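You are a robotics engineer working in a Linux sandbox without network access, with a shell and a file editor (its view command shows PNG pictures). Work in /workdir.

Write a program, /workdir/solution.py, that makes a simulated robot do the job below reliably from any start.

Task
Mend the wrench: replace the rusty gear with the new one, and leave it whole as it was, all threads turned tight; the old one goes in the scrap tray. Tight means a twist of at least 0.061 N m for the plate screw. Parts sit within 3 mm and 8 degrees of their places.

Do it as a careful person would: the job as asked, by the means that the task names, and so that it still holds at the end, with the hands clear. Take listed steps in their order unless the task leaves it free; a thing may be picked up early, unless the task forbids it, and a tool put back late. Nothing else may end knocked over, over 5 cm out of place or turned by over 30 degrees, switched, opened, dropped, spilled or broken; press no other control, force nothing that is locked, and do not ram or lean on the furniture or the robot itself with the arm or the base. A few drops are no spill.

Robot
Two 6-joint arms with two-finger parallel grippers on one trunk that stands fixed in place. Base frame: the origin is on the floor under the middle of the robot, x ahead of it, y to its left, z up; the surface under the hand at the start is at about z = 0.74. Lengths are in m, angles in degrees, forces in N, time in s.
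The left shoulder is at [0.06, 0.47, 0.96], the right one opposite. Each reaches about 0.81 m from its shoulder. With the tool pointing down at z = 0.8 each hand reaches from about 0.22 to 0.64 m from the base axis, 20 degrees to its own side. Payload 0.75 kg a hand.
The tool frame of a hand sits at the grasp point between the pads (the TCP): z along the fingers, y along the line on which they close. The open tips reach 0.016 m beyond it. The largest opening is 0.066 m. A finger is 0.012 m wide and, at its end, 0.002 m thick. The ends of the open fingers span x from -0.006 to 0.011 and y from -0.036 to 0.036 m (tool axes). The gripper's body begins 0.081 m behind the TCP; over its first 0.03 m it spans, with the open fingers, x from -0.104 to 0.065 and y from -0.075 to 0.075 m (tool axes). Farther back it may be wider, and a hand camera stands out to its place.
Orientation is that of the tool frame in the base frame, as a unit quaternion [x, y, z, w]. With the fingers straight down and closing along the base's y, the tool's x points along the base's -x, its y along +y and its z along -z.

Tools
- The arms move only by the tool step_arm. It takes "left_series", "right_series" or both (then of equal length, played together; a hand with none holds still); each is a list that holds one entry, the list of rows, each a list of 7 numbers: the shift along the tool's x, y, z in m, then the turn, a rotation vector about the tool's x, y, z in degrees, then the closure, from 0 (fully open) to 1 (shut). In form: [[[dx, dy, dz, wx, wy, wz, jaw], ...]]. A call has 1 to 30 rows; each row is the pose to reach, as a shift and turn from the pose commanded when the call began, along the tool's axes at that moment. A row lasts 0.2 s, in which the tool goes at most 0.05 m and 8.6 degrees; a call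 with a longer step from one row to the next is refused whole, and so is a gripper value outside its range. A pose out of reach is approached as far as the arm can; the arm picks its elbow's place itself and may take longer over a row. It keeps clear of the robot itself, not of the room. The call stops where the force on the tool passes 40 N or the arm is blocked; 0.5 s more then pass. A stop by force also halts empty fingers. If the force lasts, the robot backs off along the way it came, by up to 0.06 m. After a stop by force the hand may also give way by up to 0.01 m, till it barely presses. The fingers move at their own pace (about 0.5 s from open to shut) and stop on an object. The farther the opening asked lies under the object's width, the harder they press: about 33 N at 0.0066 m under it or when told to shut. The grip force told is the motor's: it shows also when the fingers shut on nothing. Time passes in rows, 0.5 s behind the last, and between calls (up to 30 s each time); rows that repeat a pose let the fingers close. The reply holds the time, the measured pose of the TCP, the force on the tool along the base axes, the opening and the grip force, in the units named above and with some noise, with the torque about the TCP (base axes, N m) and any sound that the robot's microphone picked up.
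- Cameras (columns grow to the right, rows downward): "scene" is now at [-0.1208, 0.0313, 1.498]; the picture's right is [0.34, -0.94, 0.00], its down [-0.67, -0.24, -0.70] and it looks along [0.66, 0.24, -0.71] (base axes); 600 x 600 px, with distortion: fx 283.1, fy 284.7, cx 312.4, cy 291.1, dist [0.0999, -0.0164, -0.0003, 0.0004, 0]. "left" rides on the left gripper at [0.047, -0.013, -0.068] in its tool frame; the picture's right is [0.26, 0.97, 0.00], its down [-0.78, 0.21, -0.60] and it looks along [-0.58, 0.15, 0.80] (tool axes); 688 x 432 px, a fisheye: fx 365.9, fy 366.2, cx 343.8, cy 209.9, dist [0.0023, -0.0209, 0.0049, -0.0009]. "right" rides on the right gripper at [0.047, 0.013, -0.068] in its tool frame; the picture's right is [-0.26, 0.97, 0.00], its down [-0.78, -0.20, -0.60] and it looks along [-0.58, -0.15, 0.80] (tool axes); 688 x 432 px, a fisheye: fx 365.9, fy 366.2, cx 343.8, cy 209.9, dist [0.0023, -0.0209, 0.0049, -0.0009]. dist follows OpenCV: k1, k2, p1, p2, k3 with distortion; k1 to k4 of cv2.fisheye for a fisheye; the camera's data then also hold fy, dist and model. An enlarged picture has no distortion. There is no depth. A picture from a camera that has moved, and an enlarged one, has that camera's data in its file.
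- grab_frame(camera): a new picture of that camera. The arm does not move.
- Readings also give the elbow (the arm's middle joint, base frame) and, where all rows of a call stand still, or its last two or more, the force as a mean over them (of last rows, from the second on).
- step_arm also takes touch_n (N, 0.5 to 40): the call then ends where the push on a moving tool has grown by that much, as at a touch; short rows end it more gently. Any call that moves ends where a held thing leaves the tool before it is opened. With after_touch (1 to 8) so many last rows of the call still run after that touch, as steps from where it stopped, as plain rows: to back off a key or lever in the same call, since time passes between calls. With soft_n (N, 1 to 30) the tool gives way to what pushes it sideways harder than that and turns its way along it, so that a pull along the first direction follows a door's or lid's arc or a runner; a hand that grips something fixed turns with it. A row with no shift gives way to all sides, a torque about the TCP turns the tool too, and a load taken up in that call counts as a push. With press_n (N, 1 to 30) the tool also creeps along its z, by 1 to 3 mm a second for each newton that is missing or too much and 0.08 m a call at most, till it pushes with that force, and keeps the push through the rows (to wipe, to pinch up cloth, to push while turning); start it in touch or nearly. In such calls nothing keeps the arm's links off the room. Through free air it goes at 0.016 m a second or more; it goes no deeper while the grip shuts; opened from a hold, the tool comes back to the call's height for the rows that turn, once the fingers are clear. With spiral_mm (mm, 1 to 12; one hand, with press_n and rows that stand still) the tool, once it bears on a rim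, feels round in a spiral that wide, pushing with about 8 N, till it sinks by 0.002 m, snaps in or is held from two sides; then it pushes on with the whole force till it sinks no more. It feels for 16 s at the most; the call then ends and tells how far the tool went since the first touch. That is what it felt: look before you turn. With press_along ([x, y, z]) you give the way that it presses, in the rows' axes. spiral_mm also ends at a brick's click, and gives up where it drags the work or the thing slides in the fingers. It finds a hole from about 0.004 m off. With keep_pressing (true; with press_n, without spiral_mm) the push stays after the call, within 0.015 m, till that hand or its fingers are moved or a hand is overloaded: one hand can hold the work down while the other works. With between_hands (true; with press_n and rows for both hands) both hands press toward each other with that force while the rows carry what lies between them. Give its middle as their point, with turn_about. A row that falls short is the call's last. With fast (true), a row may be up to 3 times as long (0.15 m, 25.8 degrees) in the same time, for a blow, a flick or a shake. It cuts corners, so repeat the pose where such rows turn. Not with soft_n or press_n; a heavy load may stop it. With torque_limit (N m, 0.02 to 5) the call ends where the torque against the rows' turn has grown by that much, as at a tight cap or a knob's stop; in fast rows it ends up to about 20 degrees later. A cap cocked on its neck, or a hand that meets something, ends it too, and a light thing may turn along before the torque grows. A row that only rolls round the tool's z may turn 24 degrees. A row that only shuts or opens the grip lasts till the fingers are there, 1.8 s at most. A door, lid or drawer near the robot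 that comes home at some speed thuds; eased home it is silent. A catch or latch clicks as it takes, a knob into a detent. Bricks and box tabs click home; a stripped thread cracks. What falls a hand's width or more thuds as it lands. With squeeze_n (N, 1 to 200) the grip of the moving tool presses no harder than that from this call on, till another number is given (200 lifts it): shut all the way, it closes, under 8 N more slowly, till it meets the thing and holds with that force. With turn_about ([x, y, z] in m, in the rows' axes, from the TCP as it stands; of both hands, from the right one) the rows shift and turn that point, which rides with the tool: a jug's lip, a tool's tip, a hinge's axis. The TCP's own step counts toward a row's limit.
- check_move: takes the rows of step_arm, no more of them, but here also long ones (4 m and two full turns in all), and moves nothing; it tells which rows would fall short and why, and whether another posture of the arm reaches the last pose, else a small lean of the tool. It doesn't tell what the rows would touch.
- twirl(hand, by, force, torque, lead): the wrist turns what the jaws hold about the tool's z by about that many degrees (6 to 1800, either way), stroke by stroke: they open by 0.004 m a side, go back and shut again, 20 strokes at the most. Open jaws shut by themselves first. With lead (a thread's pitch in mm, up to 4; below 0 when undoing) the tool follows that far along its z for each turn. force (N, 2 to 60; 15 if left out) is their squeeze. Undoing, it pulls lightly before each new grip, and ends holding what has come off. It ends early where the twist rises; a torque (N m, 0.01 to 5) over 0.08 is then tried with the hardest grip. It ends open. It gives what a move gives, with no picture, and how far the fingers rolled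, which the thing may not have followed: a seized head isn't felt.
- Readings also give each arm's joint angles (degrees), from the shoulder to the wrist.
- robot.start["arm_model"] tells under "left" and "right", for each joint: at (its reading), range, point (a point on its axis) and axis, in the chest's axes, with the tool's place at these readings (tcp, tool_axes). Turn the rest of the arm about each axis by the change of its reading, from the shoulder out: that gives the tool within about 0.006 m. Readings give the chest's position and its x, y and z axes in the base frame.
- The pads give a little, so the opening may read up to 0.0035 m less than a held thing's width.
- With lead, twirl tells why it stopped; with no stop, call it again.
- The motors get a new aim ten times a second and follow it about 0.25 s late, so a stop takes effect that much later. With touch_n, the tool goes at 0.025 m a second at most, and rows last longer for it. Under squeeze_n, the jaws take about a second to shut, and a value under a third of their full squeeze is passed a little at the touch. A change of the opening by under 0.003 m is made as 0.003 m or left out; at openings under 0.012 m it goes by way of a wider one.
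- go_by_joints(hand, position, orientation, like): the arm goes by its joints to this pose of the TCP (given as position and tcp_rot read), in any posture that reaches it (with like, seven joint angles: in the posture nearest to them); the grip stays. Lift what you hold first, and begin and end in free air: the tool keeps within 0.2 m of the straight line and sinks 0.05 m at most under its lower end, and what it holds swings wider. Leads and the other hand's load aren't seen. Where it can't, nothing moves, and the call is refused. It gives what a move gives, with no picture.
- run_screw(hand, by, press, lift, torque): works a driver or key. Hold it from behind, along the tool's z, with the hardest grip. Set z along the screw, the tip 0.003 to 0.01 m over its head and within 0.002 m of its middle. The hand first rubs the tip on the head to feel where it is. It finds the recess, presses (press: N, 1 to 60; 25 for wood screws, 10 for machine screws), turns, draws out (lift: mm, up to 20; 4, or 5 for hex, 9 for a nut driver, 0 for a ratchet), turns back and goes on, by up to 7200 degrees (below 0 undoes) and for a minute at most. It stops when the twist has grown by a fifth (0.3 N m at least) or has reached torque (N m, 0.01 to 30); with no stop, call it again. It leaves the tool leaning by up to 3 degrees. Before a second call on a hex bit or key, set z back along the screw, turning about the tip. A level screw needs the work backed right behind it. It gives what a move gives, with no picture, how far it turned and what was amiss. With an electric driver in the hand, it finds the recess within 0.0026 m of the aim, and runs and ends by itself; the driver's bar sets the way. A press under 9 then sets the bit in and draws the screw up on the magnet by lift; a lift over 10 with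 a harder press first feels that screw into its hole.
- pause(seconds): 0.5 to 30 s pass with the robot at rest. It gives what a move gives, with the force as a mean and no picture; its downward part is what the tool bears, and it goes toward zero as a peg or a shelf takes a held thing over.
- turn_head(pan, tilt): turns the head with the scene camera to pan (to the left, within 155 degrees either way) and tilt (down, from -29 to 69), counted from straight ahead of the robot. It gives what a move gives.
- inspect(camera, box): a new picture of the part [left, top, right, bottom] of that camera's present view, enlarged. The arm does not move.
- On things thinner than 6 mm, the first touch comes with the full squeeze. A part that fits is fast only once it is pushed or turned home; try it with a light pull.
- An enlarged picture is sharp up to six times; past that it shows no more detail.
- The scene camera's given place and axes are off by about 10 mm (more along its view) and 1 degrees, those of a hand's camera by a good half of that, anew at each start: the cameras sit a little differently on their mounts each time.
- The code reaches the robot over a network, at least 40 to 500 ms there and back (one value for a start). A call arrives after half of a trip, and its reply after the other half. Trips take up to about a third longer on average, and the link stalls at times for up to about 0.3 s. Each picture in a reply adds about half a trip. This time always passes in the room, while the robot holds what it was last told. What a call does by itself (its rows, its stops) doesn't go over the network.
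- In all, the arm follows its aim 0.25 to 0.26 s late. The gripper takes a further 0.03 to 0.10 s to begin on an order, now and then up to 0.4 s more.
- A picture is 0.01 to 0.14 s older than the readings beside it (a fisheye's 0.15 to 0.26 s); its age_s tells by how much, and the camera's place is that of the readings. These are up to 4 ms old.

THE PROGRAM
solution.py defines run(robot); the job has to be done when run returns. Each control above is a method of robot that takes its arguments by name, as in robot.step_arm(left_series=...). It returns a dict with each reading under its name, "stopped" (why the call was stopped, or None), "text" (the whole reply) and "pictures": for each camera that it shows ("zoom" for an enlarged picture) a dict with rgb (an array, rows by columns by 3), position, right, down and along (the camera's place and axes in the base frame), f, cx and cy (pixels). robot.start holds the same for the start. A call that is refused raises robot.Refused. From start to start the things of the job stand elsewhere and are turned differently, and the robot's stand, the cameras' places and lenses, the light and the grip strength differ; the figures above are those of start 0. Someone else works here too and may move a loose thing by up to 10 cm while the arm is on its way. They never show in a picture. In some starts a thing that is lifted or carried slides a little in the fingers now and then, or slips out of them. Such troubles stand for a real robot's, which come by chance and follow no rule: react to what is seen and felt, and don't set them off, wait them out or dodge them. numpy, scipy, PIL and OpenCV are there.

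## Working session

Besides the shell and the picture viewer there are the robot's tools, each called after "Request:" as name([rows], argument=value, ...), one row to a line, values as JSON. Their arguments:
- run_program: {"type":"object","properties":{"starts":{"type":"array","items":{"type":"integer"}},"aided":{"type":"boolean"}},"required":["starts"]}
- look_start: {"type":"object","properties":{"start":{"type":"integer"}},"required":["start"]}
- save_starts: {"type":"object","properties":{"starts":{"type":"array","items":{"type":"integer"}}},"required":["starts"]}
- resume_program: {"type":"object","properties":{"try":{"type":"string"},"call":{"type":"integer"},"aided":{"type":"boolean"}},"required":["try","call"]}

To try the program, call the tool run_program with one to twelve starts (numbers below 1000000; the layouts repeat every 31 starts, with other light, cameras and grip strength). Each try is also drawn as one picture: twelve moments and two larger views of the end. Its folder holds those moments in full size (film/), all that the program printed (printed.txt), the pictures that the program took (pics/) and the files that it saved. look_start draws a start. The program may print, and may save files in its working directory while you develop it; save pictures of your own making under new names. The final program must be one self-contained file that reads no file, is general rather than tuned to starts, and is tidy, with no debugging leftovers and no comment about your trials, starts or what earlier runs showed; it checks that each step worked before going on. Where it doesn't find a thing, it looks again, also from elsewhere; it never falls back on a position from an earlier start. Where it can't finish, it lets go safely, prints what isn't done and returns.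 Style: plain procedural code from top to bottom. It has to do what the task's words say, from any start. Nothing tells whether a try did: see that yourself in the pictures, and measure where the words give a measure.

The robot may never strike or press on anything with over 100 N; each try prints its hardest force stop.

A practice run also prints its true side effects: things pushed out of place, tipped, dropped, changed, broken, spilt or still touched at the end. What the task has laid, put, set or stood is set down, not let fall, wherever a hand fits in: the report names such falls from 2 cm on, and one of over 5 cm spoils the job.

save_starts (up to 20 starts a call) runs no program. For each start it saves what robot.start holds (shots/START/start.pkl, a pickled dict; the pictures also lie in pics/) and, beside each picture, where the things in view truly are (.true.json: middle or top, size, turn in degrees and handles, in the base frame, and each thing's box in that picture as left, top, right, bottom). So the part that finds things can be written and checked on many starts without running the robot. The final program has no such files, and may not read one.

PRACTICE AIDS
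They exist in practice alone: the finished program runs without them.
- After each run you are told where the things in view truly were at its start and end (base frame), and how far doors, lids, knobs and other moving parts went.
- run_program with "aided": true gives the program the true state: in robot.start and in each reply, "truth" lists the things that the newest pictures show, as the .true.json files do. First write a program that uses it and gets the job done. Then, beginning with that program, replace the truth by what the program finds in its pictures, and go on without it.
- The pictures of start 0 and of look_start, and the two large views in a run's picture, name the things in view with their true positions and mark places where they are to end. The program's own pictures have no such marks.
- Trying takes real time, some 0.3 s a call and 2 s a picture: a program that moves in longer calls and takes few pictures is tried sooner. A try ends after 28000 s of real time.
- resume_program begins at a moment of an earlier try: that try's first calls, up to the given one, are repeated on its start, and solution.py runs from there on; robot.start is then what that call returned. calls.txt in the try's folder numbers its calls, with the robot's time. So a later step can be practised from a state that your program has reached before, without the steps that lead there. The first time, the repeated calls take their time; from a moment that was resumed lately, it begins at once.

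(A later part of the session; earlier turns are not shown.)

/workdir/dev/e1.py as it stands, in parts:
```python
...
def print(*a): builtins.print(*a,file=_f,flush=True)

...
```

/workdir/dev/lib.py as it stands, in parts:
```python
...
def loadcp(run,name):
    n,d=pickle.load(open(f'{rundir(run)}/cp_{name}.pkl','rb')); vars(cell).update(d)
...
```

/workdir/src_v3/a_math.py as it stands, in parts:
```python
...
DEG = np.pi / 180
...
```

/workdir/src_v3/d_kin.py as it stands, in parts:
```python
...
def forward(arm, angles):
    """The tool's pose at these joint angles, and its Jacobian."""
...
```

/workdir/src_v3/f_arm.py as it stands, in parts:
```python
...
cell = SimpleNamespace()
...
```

```bash
cd /workdir && sed -n '/^\[2[0-9]\] =====/,$p' runs/028_start1/log.txt | cut -c1-230 | head -120; ls runs/028_start1 | head -30; ls runs/028_start1/film
```

```text
[21] ===== survey t 27.9 slack [-0.08 -0.68  0.32  0.25 -0.47 -0.53]
[22]    truth gear (93 -30 0) y-116 t0; plate (0 -18 28) y0 t0; plate screw (-12 -50 20) y0 t0; plate screw (12 -50 20) y0 t0; lever (0 -38 32) y0 t0; rusty gear (0 0 6) y0 t0; wrench body (0 -119 0) y0 t0; scrap tray (75 215 0) y
[22] CHECKPOINT survey
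[22] >> take lever 
[23] glide miss [-0.6  1.4  0.4] t 30.2 tool [  0.51 -28.68  85.62  -0.2   -0.27  89.7 ] lag [ 0.13 -0.26  1.01  0.69 -0.52 -0.46] F [1.6, -2.5, 1.3] T [0.09, 0.02, 0.06] w 0.0243 0.1
[24] glide miss [ 0.5 -0.3  2.2] t 31.5 tool [ -0.58 -27.04  70.85   0.12  -0.04  89.8 ] lag [-0.1   0.06  0.78  0.74 -0.42 -0.21] F [-0.3, -0.4, 2.9] T [0.0, 0.0, -0.12] w 0.0243 0.1
[26] fit 0.1s cam [-0.13 -0.01  0.16 -0.05  0.01  0.01] board 100%/141 body 90%/122 plate 98%/159 lever 81%/137 rusty gear 82%/84 near screw 76%/121 far screw 87%/119
[26]      body on None [-0.1  -0.07  0.    0.    0.   -0.02] sd [0.16 0.18 0.   0.   0.   0.11]
[26]      lever on pawl [-0.08  0.11 32.    0.    0.   -0.14] sd [0.07 0.11 0.   0.   0.   0.3 ]
[27] steer miss [  0.8  -0.4 -10.5] t 33.6 tool [ -0.98 -26.88  61.04   0.08  -0.06  89.8 ] lag [-0.14  0.3   0.38  0.36  0.04 -0.4 ] F [0.08, -1.12, 3.1] T [0.08, 0.08, 0.11] w 0.0243 0.0
[28] steer miss [ 1.6 -1.6 -2.3] t 34.9 tool [ -1.66 -25.81  52.81   0.55   0.27  89.8 ] lag [-0.16 -0.02  0.35  0.36 -0.44 -0.38] F [-4.52, 4.55, 2.49] T [0.07, 0.11, 0.13] w 0.0243 0.2
[29] steer miss [ 0.5 -0.8  0.3] t 36.2 tool [ -0.67 -26.52  50.21   0.42  -0.01  89.7 ] lag [-0.21 -0.07  0.38  0.52 -0.5  -0.4 ] F [-5.56, 6.08, 2.21] T [0.05, 0.14, 0.04] w 0.0243 0.1
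[30] set_jaws t 37.3 tool [ -0.11 -26.65  50.31   0.35  -0.11  89.6 ] lag [-0.18 -0.06  0.39  0.57 -0.4  -0.32] F [-3.57, 3.6, 1.78] T [0.06, 0.14, 0.07] w 0.0128 31.5
[30] >> draw_off lever False 
[31] steer miss [ 0.4 -0.5 -0.1] t 38.7 tool [ -0.5  -26.2   50.41   0.51  -0.01  89.6 ] lag [-0.19 -0.46  0.12  0.45 -0.51 -0.34] F [-5.14, 5.68, -0.27] T [0.14, 0.0, 0.06] w 0.0128 31.3
[32] steer miss [-0.2  0.2 -0.6] t 40.0 tool [  0.11 -26.83  50.9    0.33  -0.09  89.6 ] lag [-0.16 -0.85 -0.1   0.39 -0.43 -0.24] F [-5.86, 6.11, -4.75] T [-0.09, -0.06, 0.06] w 0.0128 30.8
[33] steer miss [-0.2  0.2 -0.6] t 41.3 tool [  0.11 -26.83  50.9    0.33  -0.09  89.6 ] lag [-0.16 -1.26 -0.38  0.42 -0.33 -0.25] F [-4.35, 4.63, -7.97] T [0.08, 0.16, 0.11] w 0.0128 31.2
[34] steer miss [-0.2  0.2 -0.7] t 42.6 tool [  0.11 -26.83  50.99   0.32  -0.1   89.6 ] lag [-0.15 -1.67 -0.65  0.42 -0.33 -0.22] F [-4.15, 4.27, -11.58] T [-0.09, 0.09, 0.12] w 0.0128 30.9
[35] steer miss [-0.5  0.1 -0.8] t 43.9 tool [  0.37 -26.78  51.09   0.39  -0.17  89.6 ] lag [-0.16 -2.09 -0.88  0.53 -0.34 -0.28] F [-5.61, 6.26, -14.99] T [0.07, 0.16, -0.06] w 0.0128 31.0
[36] steer miss [-0.4  0.1 -0.9] t 45.2 tool [  0.3  -26.81  51.2    0.43  -0.14  89.6 ] lag [-0.16 -2.53 -1.09  0.54 -0.38 -0.26] F [-6.25, 6.88, -17.5] T [-0.07, -0.07, 0.08] w 0.0128 30.7
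[37] steer miss [-0.6  0.4 -1.7] t 46.5 tool [  0.51 -27.12  52.     0.44  -0.13  89.6 ] lag [-0.16 -2.96 -1.16  0.56 -0.53 -0.25] F [-3.33, 4.11, -18.5] T [0.09, 0.12, 0.06] w 0.0128 30.4
[38] steer miss [-0.9  0.7 -3.3] t 47.8 tool [  0.82 -27.41  53.59   0.52  -0.07  89.6 ] lag [-0.16 -3.39 -1.06  0.57 -0.75 -0.24] F [-0.71, -0.2, -18.98] T [0.19, 0.19, 0.0] w 0.0128 30.8
[39] steer miss [-0.8  0.7 -3.6] t 49.1 tool [  0.72 -27.41  53.89   0.54  -0.05  89.6 ] lag [-0.16 -3.85 -1.18  0.61 -0.49 -0.25] F [-1.56, 0.96, -23.38] T [-0.04, 0.01, 0.05] w 0.0128 30.6
[40] steer miss [-1.1  1.7 -4.9] t 50.3 tool [  1.04 -28.34  55.18   0.42  -0.03  89.6 ] lag [-0.16 -4.33 -1.05  0.53 -0.62 -0.22] F [4.92, -7.51, -23.25] T [0.24, 0.19, -0.09] w 0.0128 30.8
[41] steer miss [0.1 1.  5.2] t 51.6 tool [ -0.06 -27.71  55.1    0.64   0.27  89.6 ] lag [-0.17 -5.23 -0.86  0.39  0.07 -0.19] F [8.39, -12.35, -28.51] T [-0.12, -0.11, -0.03] w 0.0128 31.2
[42] steer miss [-1.   0.3 -0.6] t 53.1 tool [  0.91 -27.1   50.95   0.88   0.08  89.6 ] lag [-0.16 -0.5  -0.61  0.65 -0.36 -0.26] F [-5.95, 7.28, -4.2] T [0.0, -0.1, -0.06] w 0.0128 30.7
[43] steer miss [-1.   0.3 -0.6] t 54.4 tool [  0.91 -27.1   50.95   0.88   0.08  89.6 ] lag [-0.16 -0.56 -0.34  0.72 -0.53 -0.29] F [-5.47, 6.43, -2.56] T [0.09, 0.0, -0.07] w 0.0128 30.6
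[44] steer miss [-1.1  0.5 -0.6] t 55.7 tool [  1.02 -27.33  50.94   0.79   0.06  89.6 ] lag [-0.15 -0.55 -0.09  0.73 -0.49 -0.29] F [-0.54, 0.79, -1.39] T [0.21, 0.07, -0.04] w 0.0128 30.9
[45] steer miss [-1.   0.5 -0.6] t 57.0 tool [  1.02 -27.24  50.92   0.61   0.31  89.6 ] lag [-0.03 -0.55  0.15  0.45 -0.52 -0.03] F [-2.72, 2.37, -1.47] T [-0.02, -0.11, 0.04] w 0.0128 31.7
[46] steer miss [-1.   0.6 -0.4] t 58.3 tool [  1.01 -27.32  50.74   0.61   0.31  89.6 ] lag [ 0.01 -0.58  0.42  0.61 -0.55 -0.15] F [1.89, -3.09, 0.79] T [0.21, 0.1, 0.0] w 0.0128 31.0
[46] << draw_off False
[47] set_jaws t 59.5 tool [  1.02 -27.34  50.71   0.58   0.29  89.6 ] lag [ 0.01 -0.57  0.38  0.61 -0.5  -0.15] F [-1.53, 2.04, -0.25] T [-0.02, -0.06, 0.0] w 0.0238 0.0
[48] steer miss [-0.9  0.5 12.9] t 60.8 tool [  0.81 -27.78  60.06   0.28   0.23  89.8 ] lag [ 0.03 -1.74  0.65  0.67 -0.65 -0.15] F [3.18, -3.8, -4.32] T [-0.04, -0.1, -0.08] w 0.0238 0.2
[49] steer miss [-1.   0.8  2.7] t 62.1 tool [  0.85 -27.98  70.35  -0.08   0.05  90.  ] lag [ 0.07 -1.54  0.77  0.62 -0.51 -0.26] F [5.08, -6.87, -3.73] T [0.04, 0.01, -0.03] w 0.0238 0.0
[50] steer miss [-0.9  0.7 -2.3] t 63.4 tool [  0.73 -27.86  75.28  -0.21  -0.08  89.9 ] lag [ 0.08 -1.51  0.76  0.68 -0.23 -0.25] F [6.62, -8.62, -3.71] T [-0.05, -0.01, -0.05] w 0.0238 0.1
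[51] glide miss [-1.4  2.6 -3.3] t 64.7 tool [  2.06 -30.32  89.25  -0.58  -0.26  89.9 ] lag [ 0.07 -1.6   0.13  0.59 -0.41 -0.26] F [-0.4, 0.3, -4.7] T [0.0, -0.1, 0.0] w 0.0238 0.0
[52] glide miss [-0.6  1.5 -0.3] t 66.0 tool [  1.51 -29.33  86.29   0.05   0.14  89.9 ] lag [-0.15  0.11 -0.15  0.74 -0.05 -0.67] F [-6.7, 8.9, 0.7] T [-0.07, 0.04, -0.02] w 0.0238 0.0
[53] glide miss [-1.8  3.2 -0.1] t 67.3 tool [  2.62 -30.9   73.51  -0.38  -0.02  89.7 ] lag [-0.27  0.02  0.94  0.76 -0.38 -0.56] F [1.0, -2.0, 4.0] T [0.08, 0.01, 0.01] w 0.0238 0.0
[55] fit 0.1s cam [-0.14  0.08  0.01 -0.02  0.01  0.01] board 99%/113 body 93%/112 plate 99%/153 lever 80%/139 rusty gear 82%/84 near screw 78%/118 far screw 82%/122
[55]      body on None [ 0.36  0.16  0.    0.    0.   -0.11] sd [0.19 0.2  0.   0.   0.   0.11]
[55]      lever on pawl [ 0.08 -0.38 32.41  0.25  0.42 -0.14] sd [0.07 0.11 0.   0.   0.   0.31]
[56] steer miss [  1.2  -1.5 -20.6] t 69.4 tool [ -0.56 -26.16  71.54   0.77   0.68  89.7 ] lag [-0.29 -0.04  0.64  0.71 -0.34 -0.32] F [-0.68, 0.25, 1.69] T [-0.01, -0.03, -0.06] w 0.0238 0.0
[57] steer miss [ -0.1  -0.3 -20.4] t 70.7 tool [  0.62 -27.28  71.35   0.44   0.35  89.7 ] lag [-0.31 -0.06  0.65  0.79 -0.39 -0.31] F [0.31, -1.46, 1.91] T [-0.02, 0.11, -0.03] w 0.0238 0.0
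[58] steer miss [ -0.6   0.5 -11.8] t 72.0 tool [  1.08 -28.07  62.77   0.25   0.42  89.9 ] lag [-0.26  0.13  0.63  0.63 -0.25 -0.35] F [-0.3, -0.6, 2.59] T [0.0, -0.11, -0.05] w 0.0238 0.0
[59] steer miss [-0.9  0.6 -7. ] t 73.3 tool [  1.44 -28.18  57.89   0.25   0.41  89.9 ] lag [-0.24  0.22  0.67  0.72 -0.18 -0.44] F [0.39, -1.5, 3.3] T [0.05, -0.03, -0.04] w 0.0238 0.1
[60] steer miss [-0.   0.1 -3.6] t 74.6 tool [  0.63 -27.7   54.56   0.38   0.77  89.8 ] lag [-0.18  0.19  0.78  0.53 -0.39 -0.29] F [-0.78, 0.07, 2.39] T [-0.01, -0.06, 0.09] w 0.0238 0.0
[61] steer miss [-0.2  0.4 -0.5] t 75.9 tool [  0.82 -27.94  51.41   0.34   0.78  89.8 ] lag [-0.14  0.1   0.91  0.52 -0.35 -0.31] F [0.13, -1.1, 2.84] T [0.11, 0.0, -0.01] w 0.0238 0.0
[62] set_jaws t 77.0 tool [  1.01 -27.91  51.1    0.33   0.66  89.8 ] lag [-0.16  0.11  0.83  0.61 -0.2  -0.33] F [1.77, -2.42, 3.87] T [0.08, 0.08, 0.06] w 0.013 31.0
[62] >> draw_off lever False 
[63] steer miss [ 0.4 -0.4 -0.1] t 78.2 tool [  0.65 -27.49  51.2    0.41   0.82  89.8 ] lag [-0.13 -0.28  0.53  0.55 -0.45 -0.25] F [-2.3, 1.57, 1.27] T [0.01, -0.14, 0.08] w 0.013 30.7
[64] steer miss [ 0.7 -1.  -0.6] t 79.6 tool [  0.35 -27.    51.69   0.6    0.94  89.7 ] lag [-0.12 -0.68  0.32  0.59 -0.81 -0.19] F [-4.27, 3.91, -1.17] T [-0.04, -0.11, 0.08] w 0.013 30.9
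[65] steer miss [ 0.1 -0.1 -0.7] t 80.9 tool [  0.92 -27.86  51.8    0.38   0.8   89.8 ] lag [-0.11 -1.1   0.09  0.56 -0.6  -0.23] F [-5.77, 7.08, -6.02] T [-0.05, -0.12, -0.07] w 0.013 31.5
[66] steer miss [ 0.3 -0.1 -0.7] t 82.2 tool [  0.78 -27.86  51.78   0.38   0.85  89.8 ] lag [-0.1  -1.52 -0.17  0.51 -0.62 -0.21] F [-7.2, 8.19, -9.29] T [-0.15, -0.12, 0.08] w 0.013 30.9
[67] steer miss [ 0.1 -0.  -0.9] t 83.5 tool [  0.94 -27.9   52.01   0.44   0.78  89.7 ] lag [-0.12 -1.95 -0.38  0.59 -0.7  -0.23] F [-6.97, 8.45, -13.22] T [-0.18, -0.07, 0.1] w 0.013 31.1
[68] steer miss [-0.   0.1 -0.9] t 84.8 tool [  1.04 -27.99  51.99   0.41   0.74  89.7 ] lag [-0.12 -2.37 -0.65  0.57 -0.62 -0.12] F [-1.47, 1.2, -13.72] T [0.15, 0.1, 0.07] w 0.013 30.8
[69] steer miss [-0.2  0.2 -1. ] t 86.1 tool [  1.15 -28.11  52.11   0.43   0.64  89.7 ] lag [-0.15 -2.78 -0.9   0.66 -0.61 -0.25] F [-2.32, 2.99, -17.29] T [0.12, 0.18, -0.07] w 0.013 31.5
[70] steer miss [-0.2  0.3 -1.3] t 87.4 tool [  1.15 -28.21  52.39   0.41   0.63  89.7 ] lag [-0.17 -3.17 -1.15  0.63 -0.61 -0.21] F [-0.15, -0.41, -18.4] T [0.15, 0.24, 0.04] w 0.013 31.4
[71] steer miss [-0.3  0.5 -1.7] t 88.7 tool [  1.25 -28.41  52.8    0.41   0.63  89.7 ] lag [-0.18 -3.6  -1.3   0.63 -0.67 -0.2 ] F [0.17, -0.64, -20.89] T [0.23, 0.15, -0.11] w 0.013 31.2
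[72] steer miss [-0.3  0.6 -1.8] t 90.0 tool [  1.25 -28.5   52.89   0.4    0.62  89.7 ] lag [-0.2  -4.03 -1.53  0.63 -0.57 -0.2 ] F [1.37, -2.44, -23.24] T [0.21, 0.13, -0.09] w 0.013 31.2
[73] steer miss [-1.1  1.7 -4.1] t 91.4 tool [  2.04 -29.62  55.16   0.29   0.57  89.8 ] lag [-0.21 -4.42 -1.35  0.6  -0.85 -0.23] F [3.18, -5.07, -23.44] T [0.26, 0.27, -0.08] w 0.013 31.1
[74] steer miss [0.  1.2 6.1] t 92.7 tool [  1.03 -29.18  54.97   0.43   0.87  89.8 ] lag [-0.23 -5.39 -1.25  0.42  0.16 -0.2 ] F [7.39, -11.35, -29.88] T [-0.13, -0.13, 0.04] w 0.013 31.4
[75] steer miss [ 0.   0.6 -0.6] t 94.2 tool [  1.1  -28.7   51.72   0.85   1.07  89.9 ] lag [-0.24 -0.42 -0.71  0.47 -0.93 -0.31] F [-12.27, 14.19, -2.74] T [-0.08, 0.01, 0.05] w 0.013 30.8
[76] steer miss [-0.1  0.6 -0.6] t 95.5 tool [  1.2  -28.72  51.69   0.86   1.07  89.9 ] lag [-0.24 -0.49 -0.41  0.45 -0.86 -0.34] F [-6.6, 7.46, -0.16] T [0.15, 0.21, 0.06] w 0.013 31.3
[77] steer miss [-0.2  0.6 -0.6] t 96.7 tool [  1.28 -28.72  51.7    0.87   1.04  89.8 ] lag [-0.26 -0.48 -0.11  0.47 -0.92 -0.31] F [-4.96, 4.71, 0.02] T [0.09, 0.18, 0.06] w 0.013 30.7
[78] steer miss [-0.1  0.6 -0.5] t 98.0 tool [  1.28 -28.72  51.6    0.87   1.05  89.6 ] lag [-0.27 -0.49  0.18  0.44 -0.98 -0.13] F [-2.98, 2.7, 2.23] T [0.07, 0.0, 0.08] w 0.013 30.6
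[78] << draw_off False
[79] set_jaws t 99.1 tool [  3.12 -30.22  51.49   0.34   0.66  89.7 ] lag [-0.2  -0.5   0.18  0.43 -0.32 -0.09] F [-3.05, 2.91, 0.51] T [0.11, 0.02, -0.03] w 0.0238 0.0
[80] steer miss [-1.5  1.7 12.5] t 100.4 tool [  2.15 -29.29  60.88   0.44   0.74  89.7 ] lag [-0.19 -1.67  0.53  0.5  -0.54 -0.15] F [2.5, -3.91, -4.38] T [-0.08, -0.05, -0.05] w 0.0238 0.1
[81] steer miss [-2.   2.   2.6] t 101.7 tool [  2.5  -29.53  70.85   0.14   0.47  89.7 ] lag [-0.16 -1.6   0.82  0.52 -0.34 -0.16] F [6.26, -8.15, -3.43] T [-0.07, -0.01, -0.09] w 0.0238 0.0
[82] steer miss [-1.3  1.2 -2.9] t 103.0 tool [  1.82 -28.7   76.33  -0.05   0.4   89.8 ] lag [-0.11 -1.39  0.63  0.46  0.11 -0.2 ] F [7.23, -10.5, -3.22] T [-0.11, -0.02, -0.08] w 0.0238 0.1
[83] glide miss [-2.2  3.1 -3.2] t 104.3 tool [  3.95 -31.76  89.19  -0.27   0.15  89.7 ] lag [-0.16 -1.79  0.52  0.54 -0.69 -0.16] F [1.2, -2.6, -5.2] T [-0.09, 0.02, 0.01] w 0.0238 0.0
[84] glide miss [-2.4  0.5 -2.3] t 105.6 tool [  3.09 -28.75  88.33   0.49   0.38  89.7 ] lag [ 0.09 -0.4   0.69  0.61 -0.24 -0.22] F [1.1, -1.2, 0.8] T [-0.02, -0.06, -0.04] w 0.0238 0.0
[85] glide miss [-4.   2.3 -0.4] t 106.9 tool [  4.6  -30.43  74.35   0.07   0.02  89.7 ] lag [ 0.29  0.2   0.72  0.9  -0.21 -0.39] F [1.8, -0.9, 3.0] T [0.05, 0.02, -0.09] w 0.0238 0.0
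[87] fit 0.1s cam [-0.04  0.1  -0.15 -0.06  0.03 -0.02] board 99%/117 body 96%/113 plate 98%/155 lever 79%/134 rusty gear 84%/84 near screw 75%/120 far screw 78%/123
[87]      body on None [ 0.25 -0.14  0.    0.    0.   -0.06] sd [0.18 0.19 0.   0.   0.   0.11]
[87]      lever on pawl [ 0.28 -0.38 32.91  0.79  0.81 -0.09] sd [0.08 0.11 0.   0.   0.   0.32]
[88] steer miss [ -0.   -0.9 -20.9] t 108.9 tool [  0.89 -27.2   72.32   1.06   1.13  89.9 ] lag [ 0.31 -0.06  0.8   0.71 -0.41 -0.31] F [-0.6, 1.91, 2.01] T [-0.08, -0.02, -0.08] w 0.0238 0.1
[89] steer miss [ -0.8  -0.1 -11.9] t 110.2 tool [  1.67 -28.01  63.31   0.88   1.03  90.  ] lag [ 0.37  0.14  0.77  0.69 -0.26 -0.35] F [0.99, -0.92, 2.96] T [0.03, 0.07, -0.01] w 0.0238 0.1
[90] steer miss [ 0.2 -1.  -5.3] t 111.5 tool [  0.68 -27.06  56.77   1.02   1.07  89.9 ] lag [ 0.37  0.27  0.39  0.8  -0.03 -0.44] F [0.42, 0.26, 2.52] T [-0.01, 0.01, -0.07] w 0.0238 0.1
[91] steer miss [ 1.5 -2.4  0.3] t 112.9 tool [ -0.52 -25.84  51.16   1.52   1.49  89.9 ] lag [ 0.39 -0.08  0.48  0.73 -0.83 -0.42] F [-4.6, 7.1, 2.17] T [0.05, 0.1, -0.09] w 0.0238 0.0
[92] steer miss [ 0.4 -0.4  0.2] t 114.2 tool [  0.48 -27.7   51.25   1.04   1.09  89.9 ] lag [ 0.37 -0.11  0.54  0.76 -0.63 -0.42] F [-2.41, 4.0, 1.9] T [0.08, 0.01, 0.06] w 0.0238 0.0
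[93] set_jaws t 115.2 tool [  0.84 -28.2   51.15   0.95   0.93  89.8 ] lag [ 0.34 -0.12  0.55  0.84 -0.46 -0.41] F [-0.97, 1.56, 2.78] T [0.06, 0.18, 0.01] w 0.013 31.0
[93] >> draw_off lever False 
[94] steer miss [ 0.1  0.  -0.1] t 116.5 tool [  0.75 -28.21  51.25   0.95   0.93  89.8 ] lag [ 0.33 -0.51  0.24  0.74 -0.43 -0.38] F [-2.08, 3.7, 0.9] T [0.0, -0.07, 0.02] w 0.013 30.6
[95] steer miss [ 0.1  0.  -0.1] t 117.8 tool [  0.75 -28.21  51.25   0.95   0.93  89.8 ] lag [ 0.33 -0.91 -0.06  0.73 -0.43 -0.37] F [-2.68, 4.1, -1.79] T [-0.02, 0.0, 0.06] w 0.013 31.4
[96] steer miss [ 0.   0.1 -0.6] t 119.1 tool [  0.81 -28.34  51.78   0.99   0.97  89.8 ] lag [ 0.32 -1.31 -0.24  0.72 -0.61 -0.37] F [-4.66, 7.5, -5.69] T [-0.08, 0.08, 0.05] w 0.013 31.4
[97] steer miss [ 0.2  0.1 -0.7] t 120.4 tool [  0.71 -28.34  51.9    1.02   0.98  89.6 ] lag [ 0.31 -1.73 -0.48  0.72 -0.55 -0.24] F [-6.66, 9.39, -10.28] T [-0.05, -0.08, 0.08] w 0.013 30.9
[98] steer miss [ 0.3  0.1 -0.8] t 121.7 tool [  0.53 -28.35  51.99   1.03   0.99  89.6 ] lag [ 0.29 -2.12 -0.77  0.69 -0.55 -0.19] F [-7.03, 9.72, -15.07] T [-0.06, -0.09, -0.1] w 0.013 30.9
[99] steer miss [ 0.1  0.2 -1.6] t 123.0 tool [  0.81 -28.43  52.8    1.1    1.05  89.6 ] lag [ 0.3  -2.56 -0.82  0.65 -0.86 -0.12] F [-6.79, 10.5, -16.09] T [-0.04, 0.01, -0.02] w 0.013 31.5
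[100] steer miss [-0.4  0.5 -1.6] t 124.3 tool [  1.23 -28.77  52.8    1.03   0.85  89.7 ] lag [ 0.26 -2.99 -1.08  0.79 -0.5  -0.19] F [-2.9, 4.74, -18.55] T [-0.04, -0.02, -0.06] w 0.013 30.9
[101] steer miss [-0.6  0.7 -3. ] t 125.6 tool [  1.45 -28.98  54.2    1.12   0.92  89.7 ] lag [ 0.26 -3.42 -1.02  0.76 -0.89 -0.13] F [-3.99, 6.84, -20.58] T [0.08, -0.02, -0.09] w 0.013 31.0
[102] steer miss [-0.7  0.9 -3. ] t 127.0 tool [  1.53 -29.16  54.18   1.07   0.89  89.7 ] lag [ 0.24 -3.88 -1.19  0.78 -0.53 -0.12] F [0.23, 0.19, -21.45] T [0.07, -0.03, -0.08] w 0.013 30.9
[103] steer miss [-0.8  1.2 -3.7] t 128.2 tool [  1.64 -29.46  54.87   1.05   0.88  89.7 ] lag [ 0.22 -4.33 -1.25  0.79 -0.6  -0.09] F [3.83, -4.89, -23.09] T [0.23, 0.16, -0.11] w 0.013 31.0
[104] steer miss [-1.1  1.3 -5.7] t 129.6 tool [  1.94 -29.55  56.86   1.21   1.    89.7 ] lag [ 0.22 -4.8  -0.99  0.78 -1.03 -0.05] F [0.25, 0.75, -25.57] T [0.01, 0.03, -0.07] w 0.013 30.9
[105] steer miss [-1.1  1.3  4.2] t 130.9 tool [  1.93 -29.62  56.97   1.22   1.02  89.7 ] lag [ 0.21 -5.61 -0.76  0.82 -0.04 -0.05] F [13.3, -16.34, -28.56] T [-0.03, 0.0, -0.08] w 0.013 31.0
[106] steer miss [-0.3  0.9 -0.7] t 132.4 tool [  1.24 -29.23  51.86   1.46   1.23  89.7 ] lag [ 0.17 -0.55 -0.5   0.79 -0.42 -0.03] F [-5.75, 7.75, -4.84] T [0.08, 0.03, -0.01] w 0.013 31.4
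[107] steer miss [-0.4  0.9 -0.7] t 133.7 tool [  1.36 -29.26  51.88   1.44   1.2   89.7 ] lag [ 0.16 -0.55 -0.22  0.77 -0.64  0.03] F [-5.45, 7.04, -2.6] T [0.1, 0.09, -0.03] w 0.013 30.8
[108] steer miss [-0.4  0.9 -0.6] t 134.9 tool [  1.36 -29.26  51.78   1.44   1.2   89.7 ] lag [ 0.14 -0.57  0.06  0.77 -0.69  0.05] F [-5.17, 6.68, -1.11] T [0.13, 0.07, -0.03] w 0.013 30.8
[109] steer miss [-0.4  1.  -0.6] t 136.3 tool [  1.35 -29.35  51.79   1.43   1.2   89.7 ] lag [ 0.12 -0.57  0.36  0.76 -0.72  0.08] F [0.56, 0.08, 0.99] T [0.19, 0.17, -0.04] w 0.013 30.6
[110] steer miss [-0.4  0.9 -0.6] t 137.6 tool [  1.33 -29.22  51.77   1.42   1.27  90.  ] lag [ 0.13 -0.58  0.66  0.68 -0.79 -0.12] F [-1.55, 2.1, -0.33] T [0.15, 0.06, -0.11] w 0.013 30.9
[111] steer miss [-0.5  1.  -0.4] t 138.8 tool [  1.45 -29.35  51.57   1.37   1.23  89.9 ] lag [ 0.12 -0.58  0.92  0.71 -0.73 -0.2 ] F [3.76, -5.05, 4.65] T [0.13, 0.07, -0.1] w 0.013 31.2
[111] << draw_off False
[112] set_jaws t 140.8 tool [  1.29 -28.18  51.48   1.7    1.23  89.8 ] lag [ 0.11 -0.57  0.87  0.93 -0.97 -0.18] F [-1.71, 2.69, 0.18] T [-0.09, -0.01, -0.04] w 0.0238 0.0
[113] steer miss [-0.7  2.1 12.3] t 142.1 tool [  1.48 -30.13  61.62   0.87   0.89  90.  ] lag [ 0.07 -1.58  1.02  0.71 -0.55 -0.18] F [7.7, -10.1, -3.43] T [0.05, 0.04, -0.06] w 0.0238 0.1
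[114] steer miss [-0.4  1.6  4.9] t 143.4 tool [  1.12 -29.63  69.03   0.77   0.8   90.  ] lag [ 0.04 -1.67  1.07  0.65 -0.31 -0.19] F [7.38, -9.9, -3.52] T [-0.07, 0.0, 0.01] w 0.0238 0.1
[115] steer miss [ 0.6  0.5 -1.7] t 144.7 tool [  0.15 -28.58  75.61   0.84   0.87  90.  ] lag [ 0.01 -1.68  1.04  0.59 -0.49 -0.22] F [7.41, -9.4, -3.81] T [-0.08, -0.06, -0.01] w 0.0238 0.1
[116] glide miss [-2.6  3.2 -3.9] t 146.1 tool [  2.58 -31.63  89.86   0.28   0.42  89.9 ] lag [ 0.01 -1.67  0.03  0.61 -0.27 -0.15] F [0.1, -0.7, -5.0] T [-0.13, -0.03, 0.0] w 0.0238 0.1
[117] glide miss [-1.7  2.9 -2.3] t 147.3 tool [  2.94 -31.96  88.29   0.79   0.78  90.1 ] lag [-0.11 -0.02  0.11  0.62 -0.25 -0.14] F [-7.6, 9.4, 0.6] T [-0.04, 0.05, -0.08] w 0.0238 0.0
[118] glide miss [-2.7  4.2 -1.6] t 148.6 tool [  3.89 -33.08  75.99   0.2    0.34  90.1 ] lag [-0.2   0.15  0.66  0.64  0.01 -0.38] F [1.1, -0.8, 3.1] T [0.03, 0.06, 0.04] w 0.0238 0.1
[120] fit 0.1s cam [-0.1   0.27 -0.05  0.    0.01  0.01] board 99%/123 body 100%/111 plate 98%/154 lever 74%/134 rusty gear 84%/84 near screw 77%/124 far screw 80%/118
[120]      body on None [ 0.23 -0.69  0.    0.    0.   -0.05] sd [0.19 0.19 0.   0.   0.   0.12]
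[120]      lever on pawl [-0.02 -0.7  33.32  1.21  1.11  0.04] sd [0.08 0.12 0.   0.   0.   0.33]
[121] steer miss [  0.4  -1.1 -20.4] t 150.6 tool [  0.19 -28.08  72.29   1.63   1.42  90.1 ] lag [-0.19 -0.25  0.62  0.76 -0.02 -0.3 ] F [0.99, -2.22, 1.6] T [0.07, 0.04, 0.08] w 0.0238 0.2
[122] steer miss [ -0.4   0.1 -13.8] t 151.9 tool [  0.98 -29.23  65.6    1.52   1.28  90.  ] lag [-0.21  0.03  0.82  0.83 -0.48 -0.34] F [-1.1, 0.45, 2.55] T [0.09, 0.0, 0.07] w 0.0238 0.0
[123] steer miss [ 0.4  0.2 -7.5] t 153.2 tool [  0.26 -29.33  59.4    1.53   1.56  90.2 ] lag [-0.19  0.06  0.91  0.58 -0.36 -0.36] F [0.18, -1.09, 3.19] T [0.1, -0.01, -0.04] w 0.0238 0.0
[124] steer miss [ 0.4  0.1 -3.5] t 154.6 tool [  0.25 -29.17  55.3    1.46   1.5   90.1 ] lag [-0.17  0.08  0.81  0.56 -0.14 -0.4 ] F [1.01, -1.73, 2.72] T [0.03, 0.09, 0.1] w 0.0238 0.0
[125] steer miss [ 0.6 -0.4  0.7] t 155.9 tool [  0.12 -28.74  51.14   1.63   1.65  90.1 ] lag [-0.14 -0.14  0.98  0.51 -0.48 -0.37] F [-1.27, 0.38, 3.0] T [-0.04, 0.04, 0.1] w 0.0238 0.1
[126] set_jaws t 157.0 tool [  0.22 -28.43  50.93   1.74   1.68  90.1 ] lag [-0.13 -0.19  1.02  0.55 -0.57 -0.38] F [-2.58, 2.14, 2.47] T [-0.09, -0.02, 0.09] w 0.013 31.0
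[126] >> draw_off lever False 
[127] steer miss [-0.2 -0.2 -0.2] t 158.3 tool [  0.36 -28.28  51.14   1.82   1.53  90.  ] lag [-0.17 -0.56  0.7   0.8  -0.31 -0.32] F [-0.37, -0.82, 0.69] T [0.0, 0.11, 0.06] w 0.013 30.8
calls.txt
cp_survey.pkl
film
film.png
fit_0005_0.pkl
fit_0007_0.pkl
fit_0009_0.pkl
fit_0012_0.pkl
fit_0015_0.pkl
fit_0018_0.pkl
fit_0021_0.pkl
fit_0026_0.pkl
fit_0055_0.pkl
fit_0087_0.pkl
fit_0120_0.pkl
log.txt
pic_0005.pkl
pic_0007.pkl
pic_0009.pkl
pic_0012.pkl
pic_0015.pkl
pic_0018.pkl
pic_0021.pkl
pic_0026.pkl
pic_0055.pkl
pic_0087.pkl
pic_0120.pkl
pics
printed.txt
rec.pkl
00_0s.png
01_12s.png
02_29s.png
03_45s.png
04_61s.png
05_78s.png
06_89s.png
07_107s.png
08_126s.png
09_149s.png
10_175s.png
11_196s.png
```

```bash
cd /workdir && cat > dev/t40.py <<'E'
exec(open('/workdir/dev/lib.py').read())
loadcp('028_start1','survey')
R=pickle.load(open('runs/028_start1/rec.pkl','rb'))
arm=cell.arms['left']; print(arm['point'].round(3)); print(arm['axis'].round(2)); print(arm['tool'].round(3)); print(arm['range']/DEG); print(cell.arms['right']['range']/DEG, cell.arms['right']['at']/DEG, cell.arms['right']['axis'].round(2))
for n,tag,q,lag,F,T,st,h in R:
    if 29<=n<=47 or 98<=n<=107:
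        P,J=forward(arm,q); tau=J.T@np.r_[F,T]
        print(n,tag,(q/DEG).round(2),(lag/DEG).round(2),tau.round(2),F)
print(J.round(3))
E
python3 dev/t40.py; cat runs/028_start1/printed.txt | head; grep -n "pop" runs/0*/log.txt | cut -c1-150
```

```text
[[0.06 0.47 0.91]
 [0.06 0.47 0.96]
 [0.14 0.42 1.25]
 [0.31 0.32 1.23]
 [0.4  0.27 1.22]
 [0.4  0.27 1.11]]
[[ 0.    0.   -1.  ]
 [ 0.51  0.86  0.  ]
 [ 0.51  0.86  0.  ]
 [-0.85  0.51  0.11]
 [ 0.51  0.86  0.  ]
 [ 0.02 -0.01  1.  ]]
[[-1.    0.   -0.02  0.4 ]
 [ 0.    1.    0.01  0.27]
 [ 0.02  0.01 -1.    1.02]
 [ 0.    0.    0.    1.  ]]
[[-175.  175.]
 [-104.   70.]
 [   2.  178.]
 [-175.  175.]
 [-105.  126.]
 [-175.  175.]]
[[-175.  175.]
 [-104.   70.]
 [   2.  178.]
 [-175.  175.]
 [-105.  126.]
 [-175.  175.]] [56.22 36.24 53.92  0.06 91.29 55.8 ] [[ 0.    0.    1.  ]
 [-0.83  0.56  0.  ]
 [-0.83  0.56  0.  ]
 [ 0.56  0.83 -0.  ]
 [-0.83  0.56  0.  ]
 [-0.01 -0.02 -1.  ]]
29 steer [ 52.95  42.    76.22   1.14  61.99 143.14] [-0.21 -0.07  0.38  0.52 -0.5  -0.4 ] [0.38 0.3  2.34 0.22 1.77 0.04] [-5.56, 6.08, 2.21]
30 set_jaws [ 52.92  42.    76.21   1.09  61.89 143.06] [-0.18 -0.06  0.39  0.57 -0.4  -0.32] [0.29 0.02 1.38 0.22 1.14 0.07] [-3.57, 3.6, 1.78]
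31 steer [ 52.93  42.    76.18   1.07  62.1  143.02] [-0.19 -0.46  0.12  0.45 -0.51 -0.34] [0.31 1.46 2.79 0.06 1.63 0.06] [-5.14, 5.68, -0.27]
32 steer [ 52.9   41.98  76.1    1.12  62.   142.94] [-0.16 -0.85 -0.1   0.39 -0.43 -0.24] [0.47 3.64 4.01 0.18 1.57 0.06] [-5.86, 6.11, -4.75]
33 steer [ 52.9   41.98  76.1    1.12  62.   142.94] [-0.16 -1.26 -0.38  0.42 -0.33 -0.25] [0.26 5.22 4.42 0.21 1.42 0.11] [-4.35, 4.63, -7.97]
34 steer [ 52.9   41.97  76.1    1.12  62.   142.94] [-0.15 -1.67 -0.65  0.42 -0.33 -0.22] [0.27 6.81 5.06 0.25 1.16 0.12] [-4.15, 4.27, -11.58]
35 steer [ 52.92  41.99  76.06   1.01  62.04 143.02] [-0.16 -2.09 -0.88  0.53 -0.34 -0.28] [ 0.44  9.11  6.97  0.12  1.82 -0.06] [-5.61, 6.26, -14.99]
36 steer [ 52.92  42.    76.     1.01  62.13 143.03] [-0.16 -2.53 -1.09  0.54 -0.38 -0.26] [ 0.38 10.27  7.68  0.11  1.74  0.08] [-6.25, 6.88, -17.5]
37 steer [ 52.92  42.01  75.82   1.01  62.33 143.03] [-0.16 -2.96 -1.16  0.56 -0.53 -0.25] [ 0.05 10.4   6.84  0.04  1.19  0.06] [-3.33, 4.11, -18.5]
38 steer [ 52.92  41.99  75.51   1.02  62.75 143.03] [-0.16 -3.39 -1.06  0.57 -0.75 -0.24] [0.35 9.99 5.39 0.1  0.3  0.  ] [-0.71, -0.2, -18.98]
39 steer [ 52.92  41.97  75.49   1.02  62.82 143.03] [-0.16 -3.85 -1.18  0.61 -0.49 -0.25] [ 0.3  12.16  6.75  0.1   0.29  0.05] [-1.56, 0.96, -23.38]
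40 steer [ 52.92  41.97  75.21   1.11  63.02 143.01] [-0.16 -4.33 -1.05  0.53 -0.62 -0.22] [ 0.37 10.81  3.48  0.02 -1.5  -0.08] [4.92, -7.51, -23.25]
41 steer [ 52.94  41.99  75.19   1.24  63.37 142.99] [-0.17 -5.23 -0.86  0.39  0.07 -0.19] [ 0.35 12.08  2.37  0.03 -3.2  -0.03] [8.39, -12.35, -28.51]
42 steer [ 52.92  42.46  75.19   0.92  62.99 143.1 ] [-0.16 -0.5  -0.61  0.65 -0.36 -0.26] [ 0.27  3.56  4.23 -0.06  1.81 -0.06] [-5.95, 7.28, -4.2]
43 steer [ 52.92  42.46  75.19   0.92  62.99 143.1 ] [-0.16 -0.56 -0.34  0.72 -0.53 -0.29] [ 0.34  2.71  3.6  -0.01  1.75 -0.07] [-5.47, 6.43, -2.56]
44 steer [ 52.91  42.45  75.21   0.96  62.89 143.09] [-0.15 -0.55 -0.09  0.73 -0.49 -0.29] [ 0.02  1.07  0.9  -0.09  0.4  -0.04] [-0.54, 0.79, -1.39]
45 steer [ 52.79  42.44  75.23   1.29  62.88 142.8 ] [-0.03 -0.55  0.15  0.45 -0.52 -0.03] [0.35 1.22 1.5  0.07 0.62 0.04] [-2.72, 2.37, -1.47]
46 steer [ 52.79  42.46  75.22   1.3   62.86 142.8 ] [ 0.01 -0.58  0.42  0.61 -0.55 -0.15] [ 0.17 -0.74 -1.2   0.03 -0.49  0.  ] [1.89, -3.09, 0.79]
47 set_jaws [ 52.79  42.45  75.25   1.3   62.81 142.8 ] [ 0.01 -0.57  0.38  0.61 -0.5  -0.15] [ 0.    0.48  0.88 -0.04  0.46 -0.  ] [-1.53, 2.04, -0.25]
98 steer [ 52.8   42.94  74.     1.62  64.36 142.69] [ 0.29 -2.12 -0.77  0.69 -0.55 -0.19] [ 0.02  9.47  7.88 -0.22  2.22 -0.1 ] [-7.03, 9.72, -15.07]
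99 steer [ 52.78  42.96  73.78   1.62  64.65 142.69] [ 0.3  -2.56 -0.82  0.65 -0.86 -0.12] [-0.4  10.14  8.38 -0.25  2.38 -0.02] [-6.79, 10.5, -16.09]
100 steer [ 52.81  42.95  73.81   1.5   64.46 142.78] [ 0.26 -2.99 -1.08  0.79 -0.5  -0.19] [-0.2  10.31  6.7  -0.21  0.98 -0.06] [-2.9, 4.74, -18.55]
101 steer [ 52.8   42.94  73.52   1.5   64.87 142.78] [ 0.26 -3.42 -1.02  0.76 -0.89 -0.13] [-0.36 11.8   8.1  -0.37  1.52 -0.09] [-3.99, 6.84, -20.58]
102 steer [ 52.81  42.94  73.52   1.5   64.81 142.78] [ 0.24 -3.88 -1.19  0.78 -0.53 -0.12] [-0.07 11.02  5.71 -0.24 -0.06 -0.08] [0.23, 0.19, -21.45]
103 steer [ 52.81  42.92  73.41   1.51  64.92 142.78] [ 0.22 -4.33 -1.25  0.79 -0.6  -0.09] [ 0.03 11.16  4.32 -0.16 -1.06 -0.1 ] [3.83, -4.89, -23.09]
104 steer [ 52.79  42.92  73.     1.51  65.53 142.78] [ 0.22 -4.8  -0.99  0.78 -1.03 -0.05] [-0.26 13.2   6.94 -0.24 -0.02 -0.07] [0.25, 0.75, -25.57]
105 steer [ 52.8   42.93  72.96   1.51  65.58 142.78] [ 0.21 -5.61 -0.76  0.82 -0.04 -0.05] [-0.39 11.43  0.58 -0.23 -4.38 -0.08] [13.3, -16.34, -28.56]
106 steer [ 52.82  43.49  72.98   1.54  65.33 142.78] [ 0.17 -0.55 -0.5   0.79 -0.42 -0.03] [ 0.01  4.07  4.57 -0.09  1.98 -0.01] [-5.75, 7.75, -4.84]
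107 steer [ 52.82  43.48  72.99   1.53  65.29 142.78] [ 0.16 -0.55 -0.22  0.77 -0.64  0.03] [ 0.12  2.86  3.78 -0.02  1.9  -0.03] [-5.45, 7.04, -2.6]
[[-0.41 -0.1  -0.2  -0.14 -0.12 -0.  ]
 [-0.31  0.12  0.27 -0.11  0.16 -0.  ]
 [-0.   -0.51 -0.26  0.    0.01  0.  ]
 [ 0.    0.8   0.8  -0.54  0.79  0.04]
 [ 0.    0.6   0.6   0.71  0.61 -0.01]
 [-1.    0.   -0.    0.45 -0.02  1.  ]]
runs/009_start3/log.txt:12:[58] step_arm  None ['heard: pop']
runs/021_start0/log.txt:46:[35] step_arm  None ['heard: pop']
runs/021_start6/log.txt:52:[40] step_arm STOP stopped in row 2 (left hand): the force on the tool passed its limit at 40 N (the readings are from afte
runs/023_start0/log.txt:42:[35] step_arm  None ['heard: pop']
runs/023_start3/log.txt:44:[37] step_arm  None ['heard: pop']
runs/023_start6/log.txt:46:[39] step_arm  None ['heard: pop']
runs/028_start0/log.txt:42:[36] step_arm  None ['heard: pop']
runs/028_start2/log.txt:47:[41] step_arm  None ['heard: pop']
runs/028_start3/log.txt:47:[41] step_arm  None ['heard: pop']
```

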